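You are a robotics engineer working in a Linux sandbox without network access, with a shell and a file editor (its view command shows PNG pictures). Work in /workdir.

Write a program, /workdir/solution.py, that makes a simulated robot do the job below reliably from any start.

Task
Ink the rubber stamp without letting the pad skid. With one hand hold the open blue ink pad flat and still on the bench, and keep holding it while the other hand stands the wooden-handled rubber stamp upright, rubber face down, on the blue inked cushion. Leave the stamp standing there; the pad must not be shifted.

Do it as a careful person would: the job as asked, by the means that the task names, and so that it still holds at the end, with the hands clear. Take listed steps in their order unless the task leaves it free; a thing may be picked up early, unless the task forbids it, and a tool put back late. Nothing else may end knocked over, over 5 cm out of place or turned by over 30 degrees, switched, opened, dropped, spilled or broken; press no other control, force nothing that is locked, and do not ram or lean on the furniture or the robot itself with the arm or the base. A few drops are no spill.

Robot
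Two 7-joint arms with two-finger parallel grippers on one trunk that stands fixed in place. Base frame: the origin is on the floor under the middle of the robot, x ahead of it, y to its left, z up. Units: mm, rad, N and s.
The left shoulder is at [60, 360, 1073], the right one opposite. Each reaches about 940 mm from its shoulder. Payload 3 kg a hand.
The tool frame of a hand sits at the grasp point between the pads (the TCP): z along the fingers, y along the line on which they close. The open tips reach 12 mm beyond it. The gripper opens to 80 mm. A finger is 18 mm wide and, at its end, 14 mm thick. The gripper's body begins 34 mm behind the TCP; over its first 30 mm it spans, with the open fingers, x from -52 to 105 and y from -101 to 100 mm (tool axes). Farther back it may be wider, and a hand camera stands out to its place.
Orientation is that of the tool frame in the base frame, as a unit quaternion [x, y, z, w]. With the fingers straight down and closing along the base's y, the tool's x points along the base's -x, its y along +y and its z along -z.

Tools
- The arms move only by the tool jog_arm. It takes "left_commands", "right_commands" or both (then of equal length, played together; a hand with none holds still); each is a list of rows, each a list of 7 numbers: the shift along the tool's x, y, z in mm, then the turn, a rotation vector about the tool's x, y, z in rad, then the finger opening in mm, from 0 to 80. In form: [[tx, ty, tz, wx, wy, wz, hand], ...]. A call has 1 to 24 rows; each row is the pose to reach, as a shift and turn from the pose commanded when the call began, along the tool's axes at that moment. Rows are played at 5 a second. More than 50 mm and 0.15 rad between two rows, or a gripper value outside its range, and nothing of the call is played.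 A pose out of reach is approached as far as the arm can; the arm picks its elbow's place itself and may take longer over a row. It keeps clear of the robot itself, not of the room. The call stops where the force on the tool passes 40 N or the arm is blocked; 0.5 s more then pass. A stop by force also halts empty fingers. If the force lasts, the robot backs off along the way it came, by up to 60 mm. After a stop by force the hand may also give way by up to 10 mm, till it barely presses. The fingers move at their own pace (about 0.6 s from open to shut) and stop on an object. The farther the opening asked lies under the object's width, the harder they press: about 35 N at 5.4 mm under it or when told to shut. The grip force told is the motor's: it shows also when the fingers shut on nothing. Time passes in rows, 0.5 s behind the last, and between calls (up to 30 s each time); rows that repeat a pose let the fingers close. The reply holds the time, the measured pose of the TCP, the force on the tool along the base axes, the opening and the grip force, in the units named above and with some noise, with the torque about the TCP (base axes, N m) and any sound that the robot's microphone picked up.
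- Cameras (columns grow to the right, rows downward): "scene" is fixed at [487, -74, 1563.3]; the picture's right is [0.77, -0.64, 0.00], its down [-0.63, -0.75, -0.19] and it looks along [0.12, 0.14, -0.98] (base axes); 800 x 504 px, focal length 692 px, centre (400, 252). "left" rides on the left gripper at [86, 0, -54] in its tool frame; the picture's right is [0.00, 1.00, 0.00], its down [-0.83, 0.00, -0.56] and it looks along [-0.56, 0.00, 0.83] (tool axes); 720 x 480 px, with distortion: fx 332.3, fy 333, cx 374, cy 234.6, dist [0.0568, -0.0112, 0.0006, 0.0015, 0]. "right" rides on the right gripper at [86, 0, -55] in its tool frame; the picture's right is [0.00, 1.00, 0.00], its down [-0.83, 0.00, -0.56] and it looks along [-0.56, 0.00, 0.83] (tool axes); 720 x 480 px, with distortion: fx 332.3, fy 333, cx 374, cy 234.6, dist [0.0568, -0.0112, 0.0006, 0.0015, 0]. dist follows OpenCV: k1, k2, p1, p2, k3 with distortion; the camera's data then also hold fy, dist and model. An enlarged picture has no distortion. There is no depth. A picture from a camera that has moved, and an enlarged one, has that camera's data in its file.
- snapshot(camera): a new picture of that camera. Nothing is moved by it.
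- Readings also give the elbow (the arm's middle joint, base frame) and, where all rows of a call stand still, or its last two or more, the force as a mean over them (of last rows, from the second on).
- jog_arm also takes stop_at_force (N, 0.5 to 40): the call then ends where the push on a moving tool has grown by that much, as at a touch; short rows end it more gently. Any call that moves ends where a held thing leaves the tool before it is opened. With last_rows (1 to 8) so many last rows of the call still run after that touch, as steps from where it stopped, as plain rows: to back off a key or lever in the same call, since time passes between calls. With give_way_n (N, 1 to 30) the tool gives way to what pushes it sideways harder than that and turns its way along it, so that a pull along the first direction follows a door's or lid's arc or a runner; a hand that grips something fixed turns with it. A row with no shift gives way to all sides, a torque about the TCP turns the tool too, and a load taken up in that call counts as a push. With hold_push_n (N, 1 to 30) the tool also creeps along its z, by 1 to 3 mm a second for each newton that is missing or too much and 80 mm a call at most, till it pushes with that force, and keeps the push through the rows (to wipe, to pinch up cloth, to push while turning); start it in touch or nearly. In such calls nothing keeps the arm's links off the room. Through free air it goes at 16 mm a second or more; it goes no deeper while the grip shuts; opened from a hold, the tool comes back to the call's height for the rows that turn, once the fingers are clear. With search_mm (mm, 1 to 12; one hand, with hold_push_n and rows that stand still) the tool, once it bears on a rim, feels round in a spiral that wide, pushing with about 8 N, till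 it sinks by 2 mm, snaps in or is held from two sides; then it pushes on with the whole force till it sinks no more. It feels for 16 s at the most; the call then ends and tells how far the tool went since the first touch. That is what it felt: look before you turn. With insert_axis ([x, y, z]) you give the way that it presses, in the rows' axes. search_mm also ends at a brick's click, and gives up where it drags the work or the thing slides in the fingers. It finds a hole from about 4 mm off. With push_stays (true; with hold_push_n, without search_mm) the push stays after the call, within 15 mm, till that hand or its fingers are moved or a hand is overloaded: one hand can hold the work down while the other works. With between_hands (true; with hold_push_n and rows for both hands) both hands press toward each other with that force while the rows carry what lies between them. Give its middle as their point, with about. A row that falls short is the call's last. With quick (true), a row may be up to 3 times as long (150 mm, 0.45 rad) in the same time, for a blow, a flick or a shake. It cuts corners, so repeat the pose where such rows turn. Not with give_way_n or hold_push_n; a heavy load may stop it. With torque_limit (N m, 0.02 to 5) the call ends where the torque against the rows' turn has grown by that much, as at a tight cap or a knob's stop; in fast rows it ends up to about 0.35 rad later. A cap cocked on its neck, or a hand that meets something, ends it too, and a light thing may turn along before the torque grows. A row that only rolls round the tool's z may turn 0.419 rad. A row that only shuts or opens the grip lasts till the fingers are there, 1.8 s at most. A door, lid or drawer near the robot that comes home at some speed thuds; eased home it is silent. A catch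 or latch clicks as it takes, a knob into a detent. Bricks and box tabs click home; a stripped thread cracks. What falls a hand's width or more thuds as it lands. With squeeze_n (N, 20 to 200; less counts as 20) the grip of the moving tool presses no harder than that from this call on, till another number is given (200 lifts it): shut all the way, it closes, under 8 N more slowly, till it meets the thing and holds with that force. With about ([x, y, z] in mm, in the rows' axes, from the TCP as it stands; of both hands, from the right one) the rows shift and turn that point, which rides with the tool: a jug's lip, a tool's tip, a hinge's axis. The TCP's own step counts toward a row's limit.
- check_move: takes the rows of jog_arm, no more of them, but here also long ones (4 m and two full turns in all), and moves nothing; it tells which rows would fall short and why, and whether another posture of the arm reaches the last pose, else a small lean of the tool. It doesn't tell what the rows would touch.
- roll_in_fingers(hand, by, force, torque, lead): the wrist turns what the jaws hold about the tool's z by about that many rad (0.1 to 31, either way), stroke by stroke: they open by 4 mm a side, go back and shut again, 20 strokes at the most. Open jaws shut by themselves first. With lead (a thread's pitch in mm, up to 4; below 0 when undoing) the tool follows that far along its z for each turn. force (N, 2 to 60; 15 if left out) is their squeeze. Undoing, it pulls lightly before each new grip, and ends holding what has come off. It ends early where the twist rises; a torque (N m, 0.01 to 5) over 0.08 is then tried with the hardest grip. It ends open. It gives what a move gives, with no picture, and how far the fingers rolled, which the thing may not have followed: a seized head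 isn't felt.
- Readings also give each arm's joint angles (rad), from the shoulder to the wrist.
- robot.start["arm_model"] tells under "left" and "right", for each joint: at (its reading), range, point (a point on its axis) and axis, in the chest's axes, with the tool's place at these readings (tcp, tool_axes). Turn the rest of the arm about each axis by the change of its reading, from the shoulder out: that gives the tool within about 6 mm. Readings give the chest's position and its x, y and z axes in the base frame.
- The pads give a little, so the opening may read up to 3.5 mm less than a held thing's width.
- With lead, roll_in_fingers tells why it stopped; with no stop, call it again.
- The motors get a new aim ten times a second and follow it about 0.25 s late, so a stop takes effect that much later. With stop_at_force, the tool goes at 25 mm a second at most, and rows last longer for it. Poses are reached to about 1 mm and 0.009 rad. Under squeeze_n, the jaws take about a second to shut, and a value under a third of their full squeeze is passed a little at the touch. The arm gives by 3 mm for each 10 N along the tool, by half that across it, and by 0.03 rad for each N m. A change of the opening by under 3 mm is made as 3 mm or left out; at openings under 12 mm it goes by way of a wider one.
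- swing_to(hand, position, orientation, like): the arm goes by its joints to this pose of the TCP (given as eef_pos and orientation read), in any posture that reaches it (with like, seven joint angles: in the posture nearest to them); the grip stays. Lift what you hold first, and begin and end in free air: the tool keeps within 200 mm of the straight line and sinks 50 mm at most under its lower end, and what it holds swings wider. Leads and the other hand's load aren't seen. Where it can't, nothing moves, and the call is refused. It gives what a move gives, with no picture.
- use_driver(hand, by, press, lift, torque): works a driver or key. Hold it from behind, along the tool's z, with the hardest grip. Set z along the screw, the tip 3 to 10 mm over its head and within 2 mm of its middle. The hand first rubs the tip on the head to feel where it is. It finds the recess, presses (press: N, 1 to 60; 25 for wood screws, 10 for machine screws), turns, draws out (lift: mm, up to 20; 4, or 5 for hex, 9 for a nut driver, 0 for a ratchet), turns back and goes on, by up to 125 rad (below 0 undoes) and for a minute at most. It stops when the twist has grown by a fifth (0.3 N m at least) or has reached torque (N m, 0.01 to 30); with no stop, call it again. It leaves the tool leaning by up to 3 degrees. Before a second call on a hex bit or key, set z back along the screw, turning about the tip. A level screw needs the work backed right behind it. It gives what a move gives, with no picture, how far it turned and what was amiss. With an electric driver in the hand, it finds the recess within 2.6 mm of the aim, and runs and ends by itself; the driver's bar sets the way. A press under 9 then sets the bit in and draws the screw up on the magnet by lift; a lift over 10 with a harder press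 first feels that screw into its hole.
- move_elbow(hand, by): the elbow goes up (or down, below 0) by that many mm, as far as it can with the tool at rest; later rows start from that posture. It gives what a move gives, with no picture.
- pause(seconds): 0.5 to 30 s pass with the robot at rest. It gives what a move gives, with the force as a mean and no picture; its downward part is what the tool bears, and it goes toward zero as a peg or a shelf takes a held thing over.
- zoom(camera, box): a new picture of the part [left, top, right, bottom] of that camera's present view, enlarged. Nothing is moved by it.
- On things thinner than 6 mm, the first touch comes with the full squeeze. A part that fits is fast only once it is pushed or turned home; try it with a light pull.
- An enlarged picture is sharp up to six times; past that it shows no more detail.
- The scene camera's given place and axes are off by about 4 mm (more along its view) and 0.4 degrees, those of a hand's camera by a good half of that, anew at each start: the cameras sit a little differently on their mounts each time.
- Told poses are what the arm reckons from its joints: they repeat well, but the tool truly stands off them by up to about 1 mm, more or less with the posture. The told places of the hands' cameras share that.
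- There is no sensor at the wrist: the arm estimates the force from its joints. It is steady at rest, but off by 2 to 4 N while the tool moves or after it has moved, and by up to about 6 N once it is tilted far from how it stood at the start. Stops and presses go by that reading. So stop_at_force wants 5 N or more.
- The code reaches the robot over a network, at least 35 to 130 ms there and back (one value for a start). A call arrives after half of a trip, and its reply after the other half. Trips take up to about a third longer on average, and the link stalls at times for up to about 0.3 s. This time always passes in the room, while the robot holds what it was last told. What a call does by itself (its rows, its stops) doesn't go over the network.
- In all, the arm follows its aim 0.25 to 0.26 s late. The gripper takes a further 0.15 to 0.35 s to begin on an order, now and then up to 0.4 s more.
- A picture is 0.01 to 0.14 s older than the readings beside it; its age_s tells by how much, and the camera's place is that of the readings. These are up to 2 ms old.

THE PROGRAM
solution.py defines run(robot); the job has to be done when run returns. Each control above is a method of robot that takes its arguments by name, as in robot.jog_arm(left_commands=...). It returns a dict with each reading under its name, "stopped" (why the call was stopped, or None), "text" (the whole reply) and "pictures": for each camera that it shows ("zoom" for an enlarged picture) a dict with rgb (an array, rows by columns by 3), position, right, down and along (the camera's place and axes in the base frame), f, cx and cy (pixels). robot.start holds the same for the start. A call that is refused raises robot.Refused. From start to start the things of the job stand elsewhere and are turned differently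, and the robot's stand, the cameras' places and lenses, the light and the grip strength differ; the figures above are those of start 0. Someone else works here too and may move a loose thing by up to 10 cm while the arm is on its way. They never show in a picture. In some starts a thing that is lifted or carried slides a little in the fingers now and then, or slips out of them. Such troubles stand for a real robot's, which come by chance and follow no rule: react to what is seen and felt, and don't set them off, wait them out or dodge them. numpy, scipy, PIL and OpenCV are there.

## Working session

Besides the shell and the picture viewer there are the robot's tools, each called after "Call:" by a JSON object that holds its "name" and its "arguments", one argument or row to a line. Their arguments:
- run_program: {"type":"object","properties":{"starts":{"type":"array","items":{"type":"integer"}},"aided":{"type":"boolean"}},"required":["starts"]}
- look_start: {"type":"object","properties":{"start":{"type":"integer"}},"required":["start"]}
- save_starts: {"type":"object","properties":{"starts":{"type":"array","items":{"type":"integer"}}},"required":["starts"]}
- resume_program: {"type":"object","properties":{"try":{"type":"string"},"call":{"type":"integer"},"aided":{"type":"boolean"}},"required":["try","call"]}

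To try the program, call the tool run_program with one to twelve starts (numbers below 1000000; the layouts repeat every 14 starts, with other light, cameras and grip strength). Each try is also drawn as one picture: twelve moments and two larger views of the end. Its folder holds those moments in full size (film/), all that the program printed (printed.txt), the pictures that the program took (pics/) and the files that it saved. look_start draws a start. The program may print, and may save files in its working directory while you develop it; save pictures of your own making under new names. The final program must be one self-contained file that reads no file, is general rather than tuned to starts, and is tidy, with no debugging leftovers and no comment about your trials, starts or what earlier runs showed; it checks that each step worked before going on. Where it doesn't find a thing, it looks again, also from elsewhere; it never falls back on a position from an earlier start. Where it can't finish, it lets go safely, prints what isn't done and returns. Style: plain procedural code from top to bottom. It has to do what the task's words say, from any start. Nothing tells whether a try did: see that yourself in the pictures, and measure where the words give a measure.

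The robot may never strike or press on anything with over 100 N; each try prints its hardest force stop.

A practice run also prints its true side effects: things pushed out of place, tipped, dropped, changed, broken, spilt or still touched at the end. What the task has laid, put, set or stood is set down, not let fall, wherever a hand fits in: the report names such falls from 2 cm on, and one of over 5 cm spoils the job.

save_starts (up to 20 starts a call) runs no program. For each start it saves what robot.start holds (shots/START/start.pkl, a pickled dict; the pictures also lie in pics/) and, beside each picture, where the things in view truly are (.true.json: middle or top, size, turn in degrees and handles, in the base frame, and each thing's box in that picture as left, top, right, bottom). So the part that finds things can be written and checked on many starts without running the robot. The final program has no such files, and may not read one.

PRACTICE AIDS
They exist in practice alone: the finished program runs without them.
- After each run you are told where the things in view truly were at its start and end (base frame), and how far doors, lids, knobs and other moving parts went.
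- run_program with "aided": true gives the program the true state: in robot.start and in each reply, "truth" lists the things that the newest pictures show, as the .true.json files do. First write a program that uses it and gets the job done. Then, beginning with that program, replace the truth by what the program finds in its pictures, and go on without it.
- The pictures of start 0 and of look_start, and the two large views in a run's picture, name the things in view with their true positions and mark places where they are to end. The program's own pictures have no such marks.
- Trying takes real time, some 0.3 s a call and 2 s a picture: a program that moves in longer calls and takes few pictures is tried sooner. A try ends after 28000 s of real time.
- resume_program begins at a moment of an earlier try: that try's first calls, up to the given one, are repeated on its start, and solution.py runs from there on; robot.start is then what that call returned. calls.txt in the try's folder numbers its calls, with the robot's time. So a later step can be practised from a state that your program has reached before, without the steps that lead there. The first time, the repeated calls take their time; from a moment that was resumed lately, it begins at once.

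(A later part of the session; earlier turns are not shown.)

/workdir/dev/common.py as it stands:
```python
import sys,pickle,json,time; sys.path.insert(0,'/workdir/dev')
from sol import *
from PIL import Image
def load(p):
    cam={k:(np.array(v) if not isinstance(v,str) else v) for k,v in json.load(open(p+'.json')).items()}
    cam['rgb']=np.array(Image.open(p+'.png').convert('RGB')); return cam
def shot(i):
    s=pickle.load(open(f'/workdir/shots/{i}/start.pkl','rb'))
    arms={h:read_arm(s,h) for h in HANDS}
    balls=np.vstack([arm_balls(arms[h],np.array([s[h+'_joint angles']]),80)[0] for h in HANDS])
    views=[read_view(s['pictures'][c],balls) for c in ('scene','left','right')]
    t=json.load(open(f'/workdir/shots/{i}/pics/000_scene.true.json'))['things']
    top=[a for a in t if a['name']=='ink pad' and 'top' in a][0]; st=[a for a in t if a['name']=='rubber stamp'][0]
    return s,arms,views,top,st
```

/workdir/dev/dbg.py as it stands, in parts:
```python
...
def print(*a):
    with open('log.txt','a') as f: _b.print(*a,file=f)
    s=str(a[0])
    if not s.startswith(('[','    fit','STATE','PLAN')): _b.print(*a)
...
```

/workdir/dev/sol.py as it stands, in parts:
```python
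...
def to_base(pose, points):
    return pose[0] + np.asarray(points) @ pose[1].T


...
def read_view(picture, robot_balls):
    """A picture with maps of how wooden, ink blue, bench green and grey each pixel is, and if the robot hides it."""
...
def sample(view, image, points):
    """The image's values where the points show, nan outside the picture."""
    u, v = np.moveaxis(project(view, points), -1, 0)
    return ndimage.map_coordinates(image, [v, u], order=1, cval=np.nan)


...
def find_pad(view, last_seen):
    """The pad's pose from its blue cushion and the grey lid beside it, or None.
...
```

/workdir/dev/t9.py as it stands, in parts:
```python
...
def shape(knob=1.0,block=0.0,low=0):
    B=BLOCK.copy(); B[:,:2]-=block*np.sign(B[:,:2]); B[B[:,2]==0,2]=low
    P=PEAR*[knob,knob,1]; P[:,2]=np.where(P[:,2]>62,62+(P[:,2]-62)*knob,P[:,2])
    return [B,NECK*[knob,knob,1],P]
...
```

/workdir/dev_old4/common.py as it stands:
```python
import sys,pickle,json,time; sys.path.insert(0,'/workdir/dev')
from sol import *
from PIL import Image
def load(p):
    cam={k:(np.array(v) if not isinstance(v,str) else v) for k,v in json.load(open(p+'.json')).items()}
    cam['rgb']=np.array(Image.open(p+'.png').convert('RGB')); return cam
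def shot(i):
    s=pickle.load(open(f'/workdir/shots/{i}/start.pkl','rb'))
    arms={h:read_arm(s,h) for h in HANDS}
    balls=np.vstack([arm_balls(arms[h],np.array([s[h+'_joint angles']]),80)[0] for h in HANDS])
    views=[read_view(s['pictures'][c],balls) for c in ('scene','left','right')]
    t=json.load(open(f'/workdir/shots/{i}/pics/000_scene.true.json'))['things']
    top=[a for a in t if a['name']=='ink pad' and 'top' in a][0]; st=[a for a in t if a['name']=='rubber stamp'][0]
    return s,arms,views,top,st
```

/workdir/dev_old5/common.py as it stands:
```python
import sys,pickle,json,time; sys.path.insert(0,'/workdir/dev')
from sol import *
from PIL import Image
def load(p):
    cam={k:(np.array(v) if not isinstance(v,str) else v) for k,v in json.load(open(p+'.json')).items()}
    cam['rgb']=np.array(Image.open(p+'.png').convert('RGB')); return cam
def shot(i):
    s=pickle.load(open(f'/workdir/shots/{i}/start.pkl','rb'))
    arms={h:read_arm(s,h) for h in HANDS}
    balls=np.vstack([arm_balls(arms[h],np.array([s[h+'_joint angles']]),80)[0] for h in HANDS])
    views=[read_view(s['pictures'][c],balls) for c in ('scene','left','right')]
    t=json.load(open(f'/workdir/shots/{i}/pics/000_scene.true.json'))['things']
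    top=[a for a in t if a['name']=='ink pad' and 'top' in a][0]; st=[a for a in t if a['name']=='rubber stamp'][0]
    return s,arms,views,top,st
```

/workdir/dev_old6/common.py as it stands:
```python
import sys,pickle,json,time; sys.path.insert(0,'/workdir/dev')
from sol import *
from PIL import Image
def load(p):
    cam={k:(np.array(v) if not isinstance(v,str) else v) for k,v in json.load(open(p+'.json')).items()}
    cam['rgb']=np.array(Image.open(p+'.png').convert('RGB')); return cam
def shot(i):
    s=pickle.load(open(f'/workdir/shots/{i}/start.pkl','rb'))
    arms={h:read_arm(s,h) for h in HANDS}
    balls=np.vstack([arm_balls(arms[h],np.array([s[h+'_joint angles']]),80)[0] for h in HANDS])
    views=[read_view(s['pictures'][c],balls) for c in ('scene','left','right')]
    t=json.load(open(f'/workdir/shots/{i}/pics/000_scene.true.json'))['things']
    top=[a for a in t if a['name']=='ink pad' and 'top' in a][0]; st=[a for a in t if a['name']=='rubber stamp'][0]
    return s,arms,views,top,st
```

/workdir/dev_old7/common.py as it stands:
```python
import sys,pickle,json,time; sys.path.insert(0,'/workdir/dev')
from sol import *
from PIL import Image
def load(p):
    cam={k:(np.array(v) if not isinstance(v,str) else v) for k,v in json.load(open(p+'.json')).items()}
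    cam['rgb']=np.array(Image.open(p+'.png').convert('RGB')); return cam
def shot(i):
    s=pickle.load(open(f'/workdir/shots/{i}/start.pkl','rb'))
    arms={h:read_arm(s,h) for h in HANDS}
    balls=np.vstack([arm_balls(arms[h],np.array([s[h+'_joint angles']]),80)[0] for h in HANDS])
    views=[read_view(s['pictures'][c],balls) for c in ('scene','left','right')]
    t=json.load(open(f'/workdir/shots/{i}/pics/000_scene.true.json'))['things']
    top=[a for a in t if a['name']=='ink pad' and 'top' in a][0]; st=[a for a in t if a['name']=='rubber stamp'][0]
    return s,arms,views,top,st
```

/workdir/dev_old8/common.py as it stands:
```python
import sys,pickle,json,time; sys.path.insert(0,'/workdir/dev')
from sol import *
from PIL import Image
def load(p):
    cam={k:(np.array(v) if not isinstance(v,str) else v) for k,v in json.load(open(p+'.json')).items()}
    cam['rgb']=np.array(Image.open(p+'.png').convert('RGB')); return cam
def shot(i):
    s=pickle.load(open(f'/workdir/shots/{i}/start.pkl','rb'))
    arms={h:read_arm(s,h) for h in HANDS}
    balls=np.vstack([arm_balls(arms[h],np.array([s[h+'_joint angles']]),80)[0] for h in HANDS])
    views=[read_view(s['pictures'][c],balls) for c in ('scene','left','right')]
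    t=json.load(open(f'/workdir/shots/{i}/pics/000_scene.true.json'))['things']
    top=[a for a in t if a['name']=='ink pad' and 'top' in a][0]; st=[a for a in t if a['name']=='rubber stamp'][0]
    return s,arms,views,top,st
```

View /workdir/runs/042_start128/film.png

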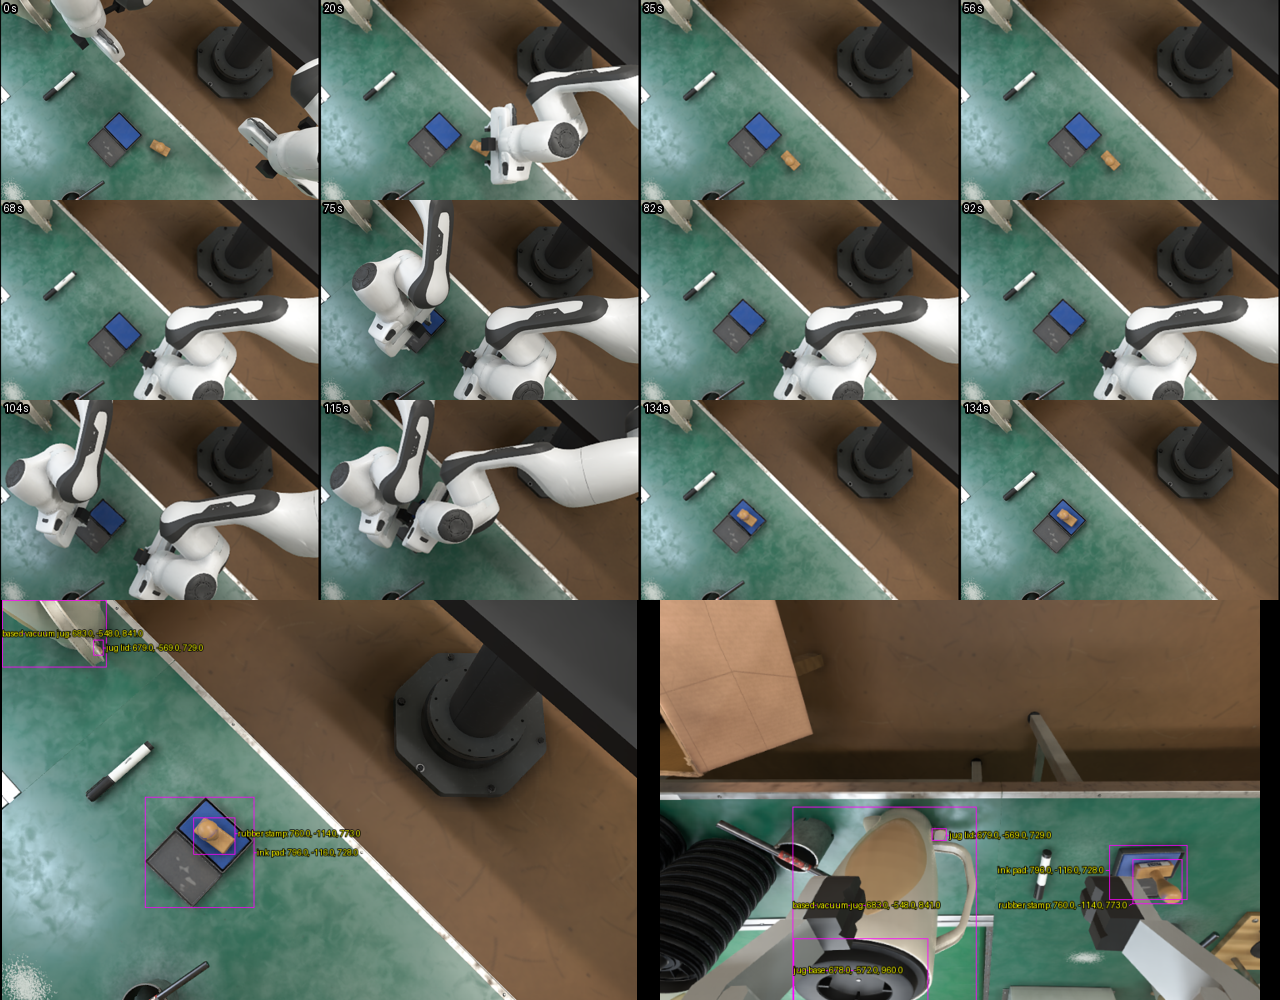

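```bash
cd /workdir; ls runs/042_start129 runs/042_start129/pics; cat runs/042_start129/calls.txt | cut -c1-200; cat runs/042_start129/pics/*.true.json 2>/dev/null | head -20
```

```text
runs/042_start129:
calls.txt
film
film.png
pics
printed.txt
solution.py

runs/042_start129/pics:
000_left.json
000_left.png
000_right.json
000_right.png
000_scene.json
000_scene.png
006_right.json
006_right.png
008_right.json
008_right.png
016_left.json
016_left.png
018_left.json
018_left.png
021_left.json
021_left.png
022_right.json
022_right.png
027_right.json
027_right.png
028_right.json
028_right.png
030_right.json
030_right.png
031_right.json
031_right.png
044_scene.json
044_scene.png
045_left.json
045_left.png
046_right.json
046_right.png
1 22.6 s check_move
2 25.8 s jog_arm
3 28.9 s jog_arm
4 29.0 s snapshot
5 32.4 s jog_arm
6 32.5 s snapshot
7 33.5 s jog_arm
8 35.4 s jog_arm
9 36.8 s jog_arm
10 39.8 s jog_arm
11 44.0 s jog_arm
12 44.1 s snapshot
13 46.5 s jog_arm
14 46.6 s snapshot
15 49.1 s jog_arm
16 49.2 s snapshot
17 49.4 s snapshot
18 50.7 s jog_arm
19 53.5 s jog_arm
20 55.7 s jog_arm
21 55.8 s snapshot
22 56.2 s snapshot
23 58.7 s jog_arm
24 58.8 s snapshot
25 59.2 s snapshot
26 60.8 s jog_arm
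27 63.4 s jog_arm
28 64.8 s jog_arm
29 67.8 s jog_arm
30 70.8 s jog_arm
31 73.0 s swing_to
32 74.8 s jog_arm
33 79.0 s jog_arm
34 79.1 s snapshot
35 79.2 s snapshot
36 79.4 s snapshot
```

```bash
cd /workdir/dev; cat > t23.py <<'E'
from common import *
import glob,os,re
def shift(run):
    pics=sorted(glob.glob(run+'/pics/*_scene.png'))
    a,b=load(pics[0][:-4]),load(pics[-1][:-4])
    far=np.array([[0,0,-5000,1.]])
    va,vb=read_view(a,far),read_view(b,far)
    pa=find_pad(va,None); 
    if pa is None: return None
    pa=find_pad(va,(np.append(pa[0][:2],720.),pa[1]))
    # rectify both to the pad plane
    xs,ys=np.arange(-75,75,.5),np.arange(-55,130,.5)
    P=np.stack(np.meshgrid(xs,ys,[6.],indexing='ij'),-1)[:,:,0]
    def rect(v):
        return np.dstack([np.nan_to_num(sample(v,v['rgb'][...,c].astype(np.float32),to_base(pa,P))) for c in range(3)])
    A,B=rect(va),rect(vb)
    m=np.ones(A.shape[:2],np.uint8)
    m&=~ndimage.binary_dilation(np.nan_to_num(sample(vb,vb['wood'],to_base(pa,P)))>.3,iterations=20)
    m&=~ndimage.binary_dilation(np.nan_to_num(sample(va,va['wood'],to_base(pa,P)))>.3,iterations=20)
    m&=(np.abs(P[...,0])<62)&(P[...,1]>-43)&(P[...,1]<115)
    f=lambda I:cv2.GaussianBlur(np.float32(I[...,1]),(0,0),1.5)
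    try: cc,W=cv2.findTransformECC(f(A),f(B),np.eye(2,3,dtype=np.float32),cv2.MOTION_EUCLIDEAN,(3,200,1e-6),m,1)
    except cv2.error: return None
    def d(x,y):
        p=np.array([(y+55)*2,(x+75)*2,1]); q=W@p-p[:2]; return (q[::-1]/2).astype(float).round(1)
    return round(cc,2),'cushion',d(0,0),'lid',d(0,72),'mid %.1f'%np.linalg.norm(d(0,36)),'turn %.1f'%np.degrees(np.arctan2(W[1,0],W[0,0]))
for run in sorted(sum((glob.glob('/workdir/runs/'+p+'_start*') for p in sys.argv[1:]),[])):
    print(os.path.basename(run),shift(run),'| MOVED' if "pad isn't where" in open(run+'/printed.txt').read() else '')
E
python t23.py 042
```

```text
042_start124 (0.93, 'cushion', array([-0.5, -1.2]), 'lid', array([-0.5, -1.2]), 'mid 1.3', 'turn -0.0') 
042_start125 (0.95, 'cushion', array([-0.3, -0.3]), 'lid', array([-0.4, -0.3]), 'mid 0.5', 'turn -0.1') 
042_start126 (0.1, 'cushion', array([ 18.8, -56.3]), 'lid', array([-46.8, -98.7]), 'mid 78.8', 'turn -65.7') | MOVED
042_start127 (0.91, 'cushion', array([0.5, 0.4]), 'lid', array([0.3, 0.3]), 'mid 0.5', 'turn -0.1') 
042_start128 (0.19, 'cushion', array([-2.6,  7.1]), 'lid', array([0.6, 7.1]), 'mid 7.2', 'turn 2.6') | MOVED
042_start129 (0.91, 'cushion', array([0.9, 1.5]), 'lid', array([1.1, 1.5]), 'mid 1.8', 'turn 0.2') 
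042_start130 (0.95, 'cushion', array([0.5, 0. ]), 'lid', array([0.7, 0. ]), 'mid 0.6', 'turn 0.2') 
042_start131 (0.87, 'cushion', array([-0.3, -0.9]), 'lid', array([-0.3, -0.9]), 'mid 0.9', 'turn -0.0') 
042_start132 (0.9, 'cushion', array([ 0.3, -0.9]), 'lid', array([ 0.4, -0.9]), 'mid 0.9', 'turn 0.1') 
042_start133 None | MOVED
042_start134 (0.93, 'cushion', array([ 1. , -0.7]), 'lid', array([ 0.9, -0.7]), 'mid 1.1', 'turn -0.0') 
042_start135 (0.79, 'cushion', array([-0.2,  0.7]), 'lid', array([-0.4,  0.7]), 'mid 0.8', 'turn -0.2') 
```

```bash
cd /workdir; ls runs | tail -60 | tr '\n' ' '; for r in runs/027_start11[3-9] runs/027_start12[0-2]; do echo $r; grep "^PLAN" $r/log.txt | tail -1| cut -c1-200; grep -B3 "hold_push_n" $r/log.txt | cut -c1-200 | tail -4; done; cd dev; python t23.py 026 027
```

```text
034_start213 034_start214 034_start215 034_start216 034_start217 034_start218 034_start219 034_start220 034_start221 034_start222 034_start224 036_start220 037_start214 037_start217 037_start220 037_start225 037_start226 037_start227 037_start228 037_start229 037_start230 037_start231 037_start232 037_start233 038_start214 038_start217 038_start220 038_start228 038_start234 038_start235 038_start236 038_start237 038_start238 038_start242 038_start245 038_start248 040_start213 040_start230 040_start234 040_start237 040_start239 040_start240 040_start241 040_start243 040_start244 040_start246 040_start247 040_start249 042_start124 042_start125 042_start126 042_start127 042_start128 042_start129 042_start130 042_start131 042_start132 042_start133 042_start134 042_start135 runs/027_start113
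PLAN left cost 43 pick [ 52. -22.  -0.] set [ 73. -22.  -0.] hold [43. 24.  0.] [-36.  89.  18.] goal [10.  0. 14.] aside [  0. 120.   0.] bench 721.4
    fit08 left blue [752.3  23.1 718. ] yaw 88 tilt 0.0 c 0.98 moved [-2.4 -1.8 -2.5] sight 0.53 err [ 1.3 -1.9 -2. ] yaw -0.3
[27] 39.9 r n2 [663.8 -6.7 760.6] F[-1.1 2.1 -1.4] w0.0 g19.3 q[0.4 0.8 0.1 1.8 0.0 0.1 -0.3]    
[28] 42.8 r n14 [664.1 -6.3 739.2] F[-1.6 0.7 -1.5] w0.0 g19.9 q[0.4 0.9 0.1 1.8 0.0 0.0 -0.3] {'stop_at_force': 5} stopped in row 12 (right hand): the force on the tool changed by as much as  
[29] 45.0 r n8 [664.7 -5.9 739.1] F[-2.5 0.3 8.0] w0.0 g19.8 q[0.4 0.9 0.1 1.8 0.0 0.0 -0.3] {'hold_push_n': 8, 'push_stays': True}   
runs/027_start114
PLAN left cost 83 pick [-59.  30.   0.] set [-74.  30.   0.] hold [106.  24. -12.] [38. 58. 20.] goal [-10.   0.  14.] aside [  0. 120.   0.] bench 726.2
    fit07 right blue [752.1 -46.8 719.4] yaw -89 tilt 0.0 c 0.96 moved [-0.2  0.3  0.4] sight 0.38 err [-1.9  3.2 -0.6] yaw -0.0
[26] 41.8 r n2 [810.8 -84.7 760.9] F[0.1 1.4 -0.5] w0.0 g18.4 q[0.1 1.2 0.3 1.1 0.2 0.7 -1.8]    
[27] 44.5 r n14 [811.3 -85.2 741.8] F[0.6 1.1 1.2] w0.0 g19.1 q[0.1 1.2 0.3 1.1 0.2 0.7 -1.8] {'stop_at_force': 5} stopped in row 11 (right hand): the force on the tool changed by as much as  
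[28] 46.7 r n8 [812.0 -84.9 740.5] F[0.5 1.0 7.6] w0.0 g18.8 q[0.1 1.3 0.3 1.0 0.2 0.7 -1.8] {'hold_push_n': 8, 'push_stays': True}   
runs/027_start115
PLAN left cost 75 pick [-97.  30.   0.] set [-34.  30.   0.] hold [131.  28.  -0.] [38. 60. 18.] goal [-10.   0.  14.] aside [ 85. 147.   0.] bench 723.5
[26] 48.0 r n3 [744.3 -140.9 756.2] F[-0.3 -1.8 -0.2] w0.0 g21.4 q[0.2 1.1 0.1 1.1 0.4 1.2 -2.3]    
[27] 50.3 r n14 [744.9 -141.2 739.6] F[-1.9 -1.1 -0.5] w0.0 g21.2 q[0.2 1.2 0.1 1.0 0.4 1.2 -2.3] {'stop_at_force': 5} stopped in row 9 (right hand): the force on the tool changed by as much as   
[28] 51.5 r n14 [744.4 -141.5 739.6] F[-0.7 -0.3 0.6] w0.0 g21.1 q[0.2 1.2 0.1 1.0 0.4 1.2 -2.3] {'stop_at_force': 5} stopped in row 3 (right hand): the force on the tool changed by as much as   
[29] 53.6 r n8 [744.9 -141.3 739.5] F[-1.2 -0.9 7.7] w0.0 g21.6 q[0.2 1.2 0.1 1.0 0.4 1.2 -2.3] {'hold_push_n': 8, 'push_stays': True}   
runs/027_start116
PLAN right cost 51 pick [97. 20. -0.] set [82. 20. -0.] hold [-53.  24.   0.] [-37.  88.  18.] goal [ 0.  0. 14.] aside [120.   0.   0.] bench 721.8
    fit10 right blue [ 695.  -107.7  722.8] yaw -23 tilt 0.0 c 0.98 moved [ 0.1 -0.4  0.7] sight 0.35 err [-1.  -2.7  2.8] yaw 0.2
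[28] 50.4 l n2 [694.8 -10.5 762.0] F[-3.2 0.3 -1.5] w0.0 g20.8 q[0.3 0.9 0.2 1.7 0.1 0.2 -0.6]    
[29] 53.4 l n14 [694.8 -11.0 739.1] F[-1.8 2.4 -1.1] w0.0 g20.9 q[0.3 1.0 0.2 1.6 0.1 0.2 -0.6] {'stop_at_force': 5} stopped in row 12 (left hand): the force on the tool changed by as much as   
[30] 55.5 l n8 [695.6 -11.6 739.0] F[-2.0 -0.4 6.2] w0.0 g21.6 q[0.3 1.0 0.2 1.6 0.1 0.2 -0.6] {'hold_push_n': 8, 'push_stays': True}   
runs/027_start117
PLAN left cost 67 pick [-22.  30.   0.] set [-66.  30.   0.] hold [54. 24.  0.] [-35.  90.  18.] goal [10.  0. 14.] aside [  0. 120.   0.] bench 710.0
[28] 34.9 r n2 [736.1 -129.6 760.1] F[-1.5 2.0 1.3] w0.0 g30.0 q[0.1 0.9 0.2 1.7 0.3 0.2 -1.0]    
[29] 37.1 r n14 [735.8 -129.7 743.6] F[0.8 -0.7 1.8] w0.0 g30.5 q[0.1 0.9 0.2 1.7 0.3 0.2 -1.0] {'stop_at_force': 5} stopped in row 8 (right hand): the force on the tool changed by as much as   
[30] 38.4 r n14 [736.8 -129.8 743.4] F[1.3 -0.1 3.3] w0.0 g29.8 q[0.1 0.9 0.2 1.7 0.3 0.2 -1.0] {'stop_at_force': 5} stopped in row 4 (right hand): the force on the tool changed by as much as   
[31] 40.5 r n8 [736.6 -129.7 743.0] F[-0.1 -0.2 7.5] w0.0 g30.0 q[0.1 0.9 0.2 1.7 0.3 0.2 -1.0] {'hold_push_n': 8, 'push_stays': True}   
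runs/027_start118
PLAN left cost 48 pick [-110.   20.    0.] set [-105.   20.   -0.] hold [45. 24.  0.] [-36.  89.  18.] goal [10.  0. 14.] aside [  0. 120.   0.] bench 720.1
    fit14 scene blue [760.4  21.3 721.2] yaw 90 tilt 0.0 c 0.94 moved [ 0.6 -0.9  1.1] sight 0.97 err [ 1.4 -0.7  1.2] yaw 0.6
[47] 61.0 r n2 [670.2 -13.9 759.3] F[0.1 -0.8 0.7] w0.0 g28.6 q[0.3 0.9 0.2 1.8 0.1 0.1 -0.4]    
[48] 63.9 r n14 [670.3 -13.8 739.1] F[1.0 -0.7 1.2] w0.0 g28.2 q[0.3 0.9 0.2 1.8 0.1 0.1 -0.4] {'stop_at_force': 5} stopped in row 11 (right hand): the force on the tool changed by as much as  
[49] 66.1 r n8 [671.1 -13.4 738.8] F[0.8 -1.2 7.9] w0.0 g27.7 q[0.3 0.9 0.2 1.8 0.1 0.1 -0.4] {'hold_push_n': 8, 'push_stays': True}   
runs/027_start119
PLAN left cost 63 pick [-74.  20.   0.] set [-83.  20.   0.] hold [67. 24.  0.] [37. 88. 18.] goal [ 0.  0. 14.] aside [104.  60.   0.] bench 715.4
runs/027_start120
PLAN right cost 80 pick [81. 30.  0.] set [66. 30. -0.] hold [-99.  24.   0.] [ 2. 90. 18.] goal [-10.   0.  14.] aside [  -0. -120.    0.] bench 720.4
    fit13 scene blue [825.8  20.6 720.7] yaw 22 tilt 0.0 c 0.94 moved [-6.3  1.8  0.3] sight 0.97 err [-4.2 -1.4  0.7] yaw -0.4
[47] 64.5 l n2 [799.7 102.4 761.1] F[1.9 -0.5 1.5] w0.0 g28.9 q[0.1 1.2 0.2 1.0 0.3 0.9 -1.7]    
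[48] 67.5 l n14 [799.7 102.7 738.0] F[-0.3 -0.4 0.7] w0.0 g29.1 q[0.2 1.3 0.2 0.9 0.3 0.9 -1.7] {'stop_at_force': 5} stopped in row 12 (left hand): the force on the tool changed by as much as   
[49] 69.8 l n8 [800.7 102.7 738.0] F[-1.0 -1.4 7.6] w0.0 g29.5 q[0.2 1.3 0.2 0.9 0.3 0.9 -1.7] {'hold_push_n': 8, 'push_stays': True}   
runs/027_start121
PLAN left cost 72 pick [-91.  20.   0.] set [-103.   20.    0.] hold [47. 24. 12.] [-38.  62.  20.] goal [10.  0. 14.] aside [  0. 120.   0.] bench 716.2
[28] 47.1 r n2 [723.4 -53.5 760.8] F[-1.2 -1.7 2.3] w0.0 g19.4 q[0.3 0.9 0.2 1.6 0.6 0.4 -1.0]    
[29] 49.4 r n14 [723.8 -53.6 746.6] F[-0.1 -2.5 3.6] w0.0 g20.3 q[0.2 1.0 0.2 1.6 0.6 0.4 -1.0] {'stop_at_force': 5} stopped in row 9 (right hand): the force on the tool changed by as much as   
[30] 50.9 r n14 [724.0 -53.7 746.4] F[-0.4 -1.5 4.2] w0.0 g19.9 q[0.2 1.0 0.2 1.6 0.6 0.4 -1.1] {'stop_at_force': 5} stopped in row 4 (right hand): the force on the tool changed by as much as   
[31] 53.1 r n8 [723.7 -54.0 745.5] F[0.8 -0.4 7.7] w0.0 g19.6 q[0.2 1.0 0.2 1.6 0.6 0.4 -1.0] {'hold_push_n': 8, 'push_stays': True}   
runs/027_start122
PLAN right cost 124 pick [33. 45.  0.] set [12. 45.  0.] hold [-168.   15.   12.] [-3. 74. 20.] goal [ 0.  0. 14.] aside [  -0. -120.    0.] bench 718.2
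[33] 82.4 l n3 [771.6 181.4 783.6] F[-0.4 -0.6 -0.1] w0.0 g27.7 q[0.1 1.1 0.2 1.1 0.1 1.1 -2.8]    
[40] 84.2 l n2 [766.4 182.0 761.4] F[0.5 0.7 0.6] w0.0 g27.3 q[0.1 1.1 0.2 1.1 0.2 1.1 -2.8]    
[41] 87.1 l n14 [766.6 182.0 740.7] F[1.6 0.3 0.6] w0.0 g27.2 q[0.1 1.2 0.2 1.1 0.2 1.1 -2.8] {'stop_at_force': 5} stopped in row 11 (left hand): the force on the tool changed by as much as   
[42] 89.3 l n8 [766.8 182.0 739.0] F[0.0 0.7 8.1] w0.0 g27.6 q[0.1 1.2 0.2 1.1 0.2 1.1 -2.8] {'hold_push_n': 8, 'push_stays': True}   
026_start112 (0.98, 'cushion', array([0., 0.]), 'lid', array([-0.,  0.]), 'mid 0.0', 'turn -0.0') 
026_start113 (0.92, 'cushion', array([ 0.5, -0.6]), 'lid', array([ 0.4, -0.6]), 'mid 0.8', 'turn -0.1') 
026_start114 (0.94, 'cushion', array([-0.2,  0.5]), 'lid', array([-0.1,  0.5]), 'mid 0.5', 'turn 0.1') 
026_start115 (0.2, 'cushion', array([-23.3,  13.6]), 'lid', array([-41.6,  11.3]), 'mid 34.7', 'turn -14.7') 
026_start116 (0.96, 'cushion', array([ 0.6, -0.3]), 'lid', array([ 0.5, -0.3]), 'mid 0.6', 'turn -0.1') 
026_start117 (0.91, 'cushion', array([-0.1, -0.5]), 'lid', array([ 0. , -0.5]), 'mid 0.5', 'turn 0.1') 
026_start118 None | MOVED
026_start119 (0.89, 'cushion', array([-1.2,  0.5]), 'lid', array([-1.4,  0.5]), 'mid 1.4', 'turn -0.2') 
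026_start120 (0.95, 'cushion', array([ 0.5, -0.7]), 'lid', array([ 0.5, -0.7]), 'mid 0.9', 'turn 0.0') 
026_start121 None | MOVED
026_start122 (0.93, 'cushion', array([0.3, 0.9]), 'lid', array([0.4, 0.9]), 'mid 1.0', 'turn 0.1') 
026_start123 (0.69, 'cushion', array([-0. , -0.7]), 'lid', array([-0.3, -0.7]), 'mid 0.7', 'turn -0.2') 
027_start112 (0.94, 'cushion', array([0.7, 0.3]), 'lid', array([1. , 0.3]), 'mid 0.9', 'turn 0.2') 
027_start113 (0.93, 'cushion', array([ 0.2, -0.1]), 'lid', array([-0.1, -0.1]), 'mid 0.1', 'turn -0.2') 
027_start114 (0.94, 'cushion', array([-0.4,  0.3]), 'lid', array([-0.3,  0.3]), 'mid 0.5', 'turn 0.1') 
027_start115 (0.72, 'cushion', array([0.1, 1.7]), 'lid', array([-0.1,  1.7]), 'mid 1.7', 'turn -0.1') 
027_start116 (0.97, 'cushion', array([0.9, 0.1]), 'lid', array([0.8, 0.1]), 'mid 0.8', 'turn -0.1') 
027_start117 (0.9, 'cushion', array([-0.4, -0.3]), 'lid', array([-0.3, -0.3]), 'mid 0.4', 'turn 0.0') 
027_start118 (0.08, 'cushion', array([-14.7,  -4. ]), 'lid', array([-25.6,  -4.8]), 'mid 20.7', 'turn -8.7') | MOVED
027_start119 (0.16, 'cushion', array([11., 10.]), 'lid', array([-17.3,   4.2]), 'mid 7.8', 'turn -23.1') | MOVED
027_start120 (0.32, 'cushion', array([5.8, 7.6]), 'lid', array([6.4, 7.6]), 'mid 9.7', 'turn 0.5') | MOVED
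027_start121 (0.93, 'cushion', array([-0.4, -1.7]), 'lid', array([-1.1, -1.7]), 'mid 1.8', 'turn -0.6') 
027_start122 (0.94, 'cushion', array([ 0.2, -0.3]), 'lid', array([ 0.2, -0.3]), 'mid 0.4', 'turn -0.0') 
027_start123 (0.68, 'cushion', array([-0.1, -0.6]), 'lid', array([-0.5, -0.6]), 'mid 0.7', 'turn -0.3') 
```

Call:
{"name": "run_program", "arguments": {
  "starts": [136,137,138,139,140,141,142,143,144,145,146,147]
}}

```text
start 136: the program ran to its end; ended at 154 s after 69 calls; force stops 0; side effects: none; picture: runs/043_start136/film.png
truly, at the start (base frame, mm): ink pad middle [731.0, 178.0, 728.0], turned -93.0 degrees; rubber stamp middle [596.0, 242.0, 759.0], turned -70.0 degrees; ink pad top [695.0, 180.0, 734.0], turned -93.0 degrees; marker pen middle [750.0, -210.0, 729.0], turned 0.0 degrees
truly, at the end (base frame, mm): ink pad middle [757.0, 251.0, 728.0], turned -97.0 degrees; rubber stamp middle [723.0, 266.0, 773.0], turned -97.0 degrees; ink pad top [721.0, 255.0, 734.0], turned -97.0 degrees; jug base middle [628.0, -472.0, 960.0], turned 78.0 degrees; based vacuum jug middle [633.0, -448.0, 841.0], turned 78.0 degrees; jug lid middle [629.0, -469.0, 729.0], turned to 0.0 degrees (shut 0.0, open 70.0); socket wrench middle [638.0, -638.0, 756.0], turned -136.0 degrees
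truly, parts that move: jug lid turns from 0 (shut) to 70 (open) degrees: 0 at the start, 0 to 0 on the way, 0 at the end
Setback: the pad isn't where it was
Done: the stamp stands on the cushion.

start 137: the program ran to its end; ended at 89 s after 39 calls; force stops 0; side effects: none; picture: runs/043_start137/film.png
truly, at the start (base frame, mm): ink pad middle [646.0, -117.0, 728.0], turned 104.0 degrees; rubber stamp middle [739.0, 348.0, 759.0], turned -138.0 degrees; ink pad top [681.0, -109.0, 734.0], turned 104.0 degrees; marker pen middle [750.0, -260.0, 729.0], turned 0.0 degrees; based vacuum jug middle [633.0, -498.0, 841.0], turned 78.0 degrees; jug lid middle [629.0, -519.0, 729.0], turned to 0.0 degrees (shut 0.0, open 70.0)
truly, at the end (base frame, mm): ink pad middle [647.0, -116.0, 728.0], turned 103.0 degrees; rubber stamp middle [681.0, -108.0, 773.0], turned 103.0 degrees; ink pad top [682.0, -108.0, 734.0], turned 103.0 degrees; jug base middle [628.0, -522.0, 960.0], turned 78.0 degrees; based vacuum jug middle [633.0, -498.0, 841.0], turned 78.0 degrees; jug lid middle [629.0, -519.0, 729.0], turned to 0.0 degrees (shut 0.0, open 70.0); socket wrench middle [638.0, -688.0, 756.0], turned -136.0 degrees
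truly, parts that move: jug lid turns from 0 (shut) to 70 (open) degrees: 0 at the start, 0 to 0 on the way, 0 at the end
Done: the stamp stands on the cushion.

start 138: the program ran to its end; ended at 116 s after 51 calls; force stops 0; side effects: none; picture: runs/043_start138/film.png
truly, at the start (base frame, mm): ink pad middle [792.0, -76.0, 728.0], turned 86.0 degrees; rubber stamp middle [619.0, 197.0, 759.0], turned 3.0 degrees; ink pad top [828.0, -78.0, 734.0], turned 86.0 degrees; marker pen middle [750.0, -260.0, 729.0], turned 0.0 degrees; based vacuum jug middle [633.0, -498.0, 841.0], turned 78.0 degrees; jug lid middle [629.0, -519.0, 729.0], turned to 0.0 degrees (shut 0.0, open 70.0)
truly, at the end (base frame, mm): ink pad middle [768.0, -127.0, 728.0], turned 80.0 degrees; rubber stamp middle [808.0, -137.0, 773.0], turned 92.0 degrees; ink pad top [804.0, -133.0, 734.0], turned 80.0 degrees; jug base middle [628.0, -522.0, 960.0], turned 78.0 degrees; based vacuum jug middle [633.0, -498.0, 841.0], turned 78.0 degrees; jug lid middle [629.0, -519.0, 729.0], turned to 0.0 degrees (shut 0.0, open 70.0); socket wrench middle [638.0, -688.0, 756.0], turned -136.0 degrees
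truly, parts that move: jug lid turns from 0 (shut) to 70 (open) degrees: 0 at the start, 0 to 0 on the way, 0 at the end
Setback: the pad isn't where it was
Done: the stamp stands on the cushion.

start 139: the program ran to its end; ended at 110 s after 50 calls; force stops 0; side effects: none; picture: runs/043_start139/film.png
truly, at the start (base frame, mm): ink pad middle [714.0, -38.0, 728.0], turned 34.0 degrees; rubber stamp middle [725.0, 104.0, 759.0], turned 11.0 degrees; ink pad top [735.0, -68.0, 734.0], turned 34.0 degrees; jug base middle [728.0, -522.0, 960.0], turned 78.0 degrees; based vacuum jug middle [733.0, -498.0, 841.0], turned 78.0 degrees; marker pen middle [850.0, -260.0, 729.0], turned 0.0 degrees; jug lid middle [729.0, -519.0, 729.0], turned to 0.0 degrees (shut 0.0, open 70.0)
truly, at the end (base frame, mm): ink pad middle [761.0, -113.0, 728.0], turned 43.0 degrees; rubber stamp middle [787.0, -139.0, 773.0], turned 42.0 degrees; ink pad top [786.0, -140.0, 734.0], turned 43.0 degrees; jug base middle [728.0, -522.0, 960.0], turned 78.0 degrees; based vacuum jug middle [733.0, -498.0, 841.0], turned 78.0 degrees; jug lid middle [729.0, -519.0, 729.0], turned to 0.0 degrees (shut 0.0, open 70.0)
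truly, parts that move: jug lid turns from 0 (shut) to 70 (open) degrees: 0 at the start, 0 to 0 on the way, 0 at the end
Setback: the pad isn't where it was
Done: the stamp stands on the cushion.

start 140: the program ran to its end; ended at 76 s after 34 calls; force stops 0; side effects: none; picture: runs/043_start140/film.png
truly, at the start (base frame, mm): ink pad middle [605.0, 35.0, 728.0], turned 11.0 degrees; rubber stamp middle [762.0, 11.0, 759.0], turned 49.0 degrees; ink pad top [612.0, -1.0, 734.0], turned 11.0 degrees; marker pen middle [750.0, -260.0, 729.0], turned 0.0 degrees; based vacuum jug middle [633.0, -498.0, 841.0], turned 78.0 degrees; jug lid middle [629.0, -519.0, 729.0], turned to 0.0 degrees (shut 0.0, open 70.0); socket wrench middle [950.0, 60.0, 756.0], turned -10.0 degrees
truly, at the end (base frame, mm): ink pad middle [605.0, 35.0, 728.0], turned 11.0 degrees; rubber stamp middle [602.0, -3.0, 773.0], turned 12.0 degrees; ink pad top [613.0, 0.0, 734.0], turned 11.0 degrees; jug base middle [628.0, -522.0, 960.0], turned 78.0 degrees; based vacuum jug middle [633.0, -498.0, 841.0], turned 78.0 degrees; jug lid middle [629.0, -519.0, 729.0], turned to 0.0 degrees (shut 0.0, open 70.0); socket wrench middle [638.0, -688.0, 756.0], turned -136.0 degrees
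truly, parts that move: jug lid turns from 0 (shut) to 70 (open) degrees: 0 at the start, 0 to 0 on the way, 0 at the end
Done: the stamp stands on the cushion.

start 141: the program ran to its end; ended at 74 s after 36 calls; force stops 0; side effects: none; picture: runs/043_start141/film.png
truly, at the start (base frame, mm): ink pad middle [715.0, 26.0, 728.0], turned 88.0 degrees; rubber stamp middle [726.0, 158.0, 759.0], turned 64.0 degrees; ink pad top [751.0, 25.0, 734.0], turned 88.0 degrees; marker pen middle [850.0, -260.0, 729.0], turned 0.0 degrees; based vacuum jug middle [733.0, -498.0, 841.0], turned 78.0 degrees; jug lid middle [729.0, -519.0, 729.0], turned to 0.0 degrees (shut 0.0, open 70.0)
truly, at the end (base frame, mm): ink pad middle [716.0, 26.0, 728.0], turned 88.0 degrees; rubber stamp middle [753.0, 35.0, 773.0], turned 88.0 degrees; ink pad top [752.0, 25.0, 734.0], turned 88.0 degrees; jug base middle [728.0, -522.0, 960.0], turned 78.0 degrees; based vacuum jug middle [733.0, -498.0, 841.0], turned 78.0 degrees; jug lid middle [729.0, -519.0, 729.0], turned to 0.0 degrees (shut 0.0, open 70.0)
truly, parts that move: jug lid turns from 0 (shut) to 70 (open) degrees: 0 at the start, 0 to 0 on the way, 0 at the end
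Done: the stamp stands on the cushion.

start 142: the program ran to its end; ended at 110 s after 51 calls; force stops 0; side effects: none; picture: runs/043_start142/film.png
truly, at the start (base frame, mm): ink pad middle [790.0, -49.0, 728.0], turned -89.0 degrees; rubber stamp middle [706.0, 73.0, 759.0], turned -74.0 degrees; ink pad top [754.0, -50.0, 734.0], turned -89.0 degrees; marker pen middle [800.0, -310.0, 729.0], turned 0.0 degrees; based vacuum jug middle [683.0, -548.0, 841.0], turned 78.0 degrees; jug lid middle [679.0, -569.0, 729.0], turned to 0.0 degrees (shut 0.0, open 70.0)
truly, at the end (base frame, mm): ink pad middle [788.0, 52.0, 728.0], turned -91.0 degrees; rubber stamp middle [754.0, 62.0, 773.0], turned -92.0 degrees; ink pad top [752.0, 53.0, 734.0], turned -91.0 degrees; jug base middle [678.0, -572.0, 960.0], turned 78.0 degrees; based vacuum jug middle [683.0, -548.0, 841.0], turned 78.0 degrees; jug lid middle [679.0, -569.0, 729.0], turned to 0.0 degrees (shut 0.0, open 70.0)
truly, parts that move: jug lid turns from 0 (shut) to 70 (open) degrees: 0 at the start, 0 to 0 on the way, 0 at the end
Setback: the pad isn't where it was
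Done: the stamp stands on the cushion.

start 143: the program ran to its end; ended at 85 s after 37 calls; force stops 0; side effects: none; picture: runs/043_start143/film.png
truly, at the start (base frame, mm): ink pad middle [709.0, -118.0, 728.0], turned -64.0 degrees; rubber stamp middle [678.0, 46.0, 759.0], turned -131.0 degrees; ink pad top [676.0, -134.0, 734.0], turned -64.0 degrees; based vacuum jug middle [683.0, -548.0, 841.0], turned 78.0 degrees; marker pen middle [800.0, -310.0, 729.0], turned 0.0 degrees; jug lid middle [679.0, -569.0, 729.0], turned to 0.0 degrees (shut 0.0, open 70.0)
truly, at the end (base frame, mm): ink pad middle [711.0, -118.0, 728.0], turned -64.0 degrees; rubber stamp middle [679.0, -128.0, 773.0], turned -64.0 degrees; ink pad top [679.0, -134.0, 734.0], turned -64.0 degrees; jug base middle [678.0, -572.0, 960.0], turned 78.0 degrees; based vacuum jug middle [683.0, -548.0, 841.0], turned 78.0 degrees; jug lid middle [679.0, -569.0, 729.0], turned to 0.0 degrees (shut 0.0, open 70.0)
truly, parts that move: jug lid turns from 0 (shut) to 70 (open) degrees: 0 at the start, 0 to 0 on the way, 0 at the end
Done: the stamp stands on the cushion.

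start 144: the program ran to its end; ended at 81 s after 35 calls; force stops 0; side effects: none; picture: runs/043_start144/film.png
truly, at the start (base frame, mm): ink pad middle [710.0, -72.0, 728.0], turned -23.0 degrees; rubber stamp middle [647.0, 147.0, 759.0], turned 170.0 degrees; ink pad top [696.0, -105.0, 734.0], turned -23.0 degrees; based vacuum jug middle [633.0, -498.0, 841.0], turned 78.0 degrees; marker pen middle [750.0, -260.0, 729.0], turned 0.0 degrees; jug lid middle [629.0, -519.0, 729.0], turned to 0.0 degrees (shut 0.0, open 70.0)
truly, at the end (base frame, mm): ink pad middle [710.0, -73.0, 728.0], turned -23.0 degrees; rubber stamp middle [696.0, -103.0, 773.0], turned 157.0 degrees; ink pad top [696.0, -106.0, 734.0], turned -23.0 degrees; jug base middle [628.0, -522.0, 960.0], turned 78.0 degrees; based vacuum jug middle [633.0, -498.0, 841.0], turned 78.0 degrees; jug lid middle [629.0, -519.0, 729.0], turned to 0.0 degrees (shut 0.0, open 70.0); socket wrench middle [638.0, -688.0, 756.0], turned -136.0 degrees
truly, parts that move: jug lid turns from 0 (shut) to 70 (open) degrees: 0 at the start, 0 to 0 on the way, 0 at the end
Done: the stamp stands on the cushion.

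start 145: the program ran to its end; ended at 144 s after 70 calls; force stops 0; side effects: none; picture: runs/043_start145/film.png
truly, at the start (base frame, mm): ink pad middle [770.0, -71.0, 728.0], turned 113.0 degrees; rubber stamp middle [760.0, 218.0, 759.0], turned 158.0 degrees; ink pad top [803.0, -57.0, 734.0], turned 113.0 degrees; marker pen middle [800.0, -310.0, 729.0], turned 0.0 degrees; based vacuum jug middle [683.0, -548.0, 841.0], turned 78.0 degrees; jug lid middle [679.0, -569.0, 729.0], turned to 0.0 degrees (shut 0.0, open 70.0); socket wrench middle [1000.0, 10.0, 756.0], turned -10.0 degrees
truly, at the end (base frame, mm): ink pad middle [826.0, -129.0, 728.0], turned 111.0 degrees; rubber stamp middle [865.0, -125.0, 773.0], turned 111.0 degrees; ink pad top [860.0, -116.0, 734.0], turned 111.0 degrees; jug base middle [678.0, -572.0, 960.0], turned 78.0 degrees; based vacuum jug middle [683.0, -548.0, 841.0], turned 78.0 degrees; jug lid middle [679.0, -569.0, 729.0], turned to 0.0 degrees (shut 0.0, open 70.0)
truly, parts that move: jug lid turns from 0 (shut) to 70 (open) degrees: 0 at the start, 0 to 0 on the way, 0 at the end
Setback: the pad isn't where it was
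Done: the stamp stands on the cushion.

start 146: the program ran to its end; ended at 71 s after 38 calls; force stops 0; side effects: none; picture: runs/043_start146/film.png
truly, at the start (base frame, mm): ink pad middle [680.0, -55.0, 728.0], turned 85.0 degrees; rubber stamp middle [832.0, 172.0, 759.0], turned 108.0 degrees; ink pad top [716.0, -58.0, 734.0], turned 85.0 degrees; jug base middle [678.0, -472.0, 960.0], turned 78.0 degrees; based vacuum jug middle [683.0, -448.0, 841.0], turned 78.0 degrees; marker pen middle [800.0, -210.0, 729.0], turned 0.0 degrees; jug lid middle [679.0, -469.0, 729.0], turned to 0.0 degrees (shut 0.0, open 70.0)
truly, at the end (base frame, mm): ink pad middle [681.0, -55.0, 728.0], turned 85.0 degrees; rubber stamp middle [718.0, -47.0, 773.0], turned 85.0 degrees; ink pad top [717.0, -58.0, 734.0], turned 85.0 degrees; jug base middle [678.0, -472.0, 960.0], turned 78.0 degrees; based vacuum jug middle [683.0, -448.0, 841.0], turned 78.0 degrees; jug lid middle [679.0, -469.0, 729.0], turned to 0.0 degrees (shut 0.0, open 70.0); socket wrench middle [688.0, -638.0, 756.0], turned -136.0 degrees
truly, parts that move: jug lid turns from 0 (shut) to 70 (open) degrees: 0 at the start, 0 to 0 on the way, 0 at the end
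Done: the stamp stands on the cushion.

start 147: the program ran to its end; ended at 71 s after 36 calls; force stops 0; side effects: none; picture: runs/043_start147/film.png
truly, at the start (base frame, mm): ink pad middle [735.0, 54.0, 728.0], turned -137.0 degrees; rubber stamp middle [665.0, 294.0, 759.0], turned -148.0 degrees; ink pad top [710.0, 80.0, 734.0], turned -137.0 degrees; marker pen middle [800.0, -260.0, 729.0], turned 0.0 degrees; based vacuum jug middle [683.0, -498.0, 841.0], turned 78.0 degrees
truly, at the end (base frame, mm): ink pad middle [736.0, 54.0, 728.0], turned -137.0 degrees; rubber stamp middle [712.0, 77.0, 773.0], turned -138.0 degrees; ink pad top [711.0, 80.0, 734.0], turned -137.0 degrees; jug base middle [678.0, -522.0, 960.0], turned 78.0 degrees; based vacuum jug middle [683.0, -498.0, 841.0], turned 78.0 degrees; jug lid middle [679.0, -519.0, 729.0], turned to 0.0 degrees (shut 0.0, open 70.0)
truly, parts that move: jug lid turns from 0 (shut) to 70 (open) degrees: 0 at the start, 0 to 0 on the way, 0 at the end
Done: the stamp stands on the cushion.
```

```bash
cd /workdir/dev; python t23.py 043
```

```text
043_start136 None | MOVED
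043_start137 (0.88, 'cushion', array([ 0.8, -0.4]), 'lid', array([ 1. , -0.4]), 'mid 1.0', 'turn 0.1') 
043_start138 None | MOVED
043_start139 None | MOVED
043_start140 (0.92, 'cushion', array([0.3, 0.3]), 'lid', array([0.1, 0.3]), 'mid 0.4', 'turn -0.1') 
043_start141 (0.91, 'cushion', array([ 0.5, -0.8]), 'lid', array([ 0.5, -0.8]), 'mid 0.9', 'turn -0.0') 
043_start142 (0.22, 'cushion', array([ 5.5, -7.7]), 'lid', array([ 35.6, -14.2]), 'mid 23.3', 'turn 24.7') | MOVED
043_start143 (0.97, 'cushion', array([0.9, 2. ]), 'lid', array([1., 2.]), 'mid 2.2', 'turn 0.0') 
043_start144 (0.93, 'cushion', array([0.5, 0. ]), 'lid', array([0.7, 0. ]), 'mid 0.6', 'turn 0.2') 
043_start145 None | MOVED
043_start146 (0.91, 'cushion', array([ 0.4, -0.7]), 'lid', array([ 0.5, -0.7]), 'mid 0.8', 'turn 0.0') 
043_start147 (0.92, 'cushion', array([-0.7,  0.8]), 'lid', array([-0.2,  0.8]), 'mid 0.9', 'turn 0.5') 
```

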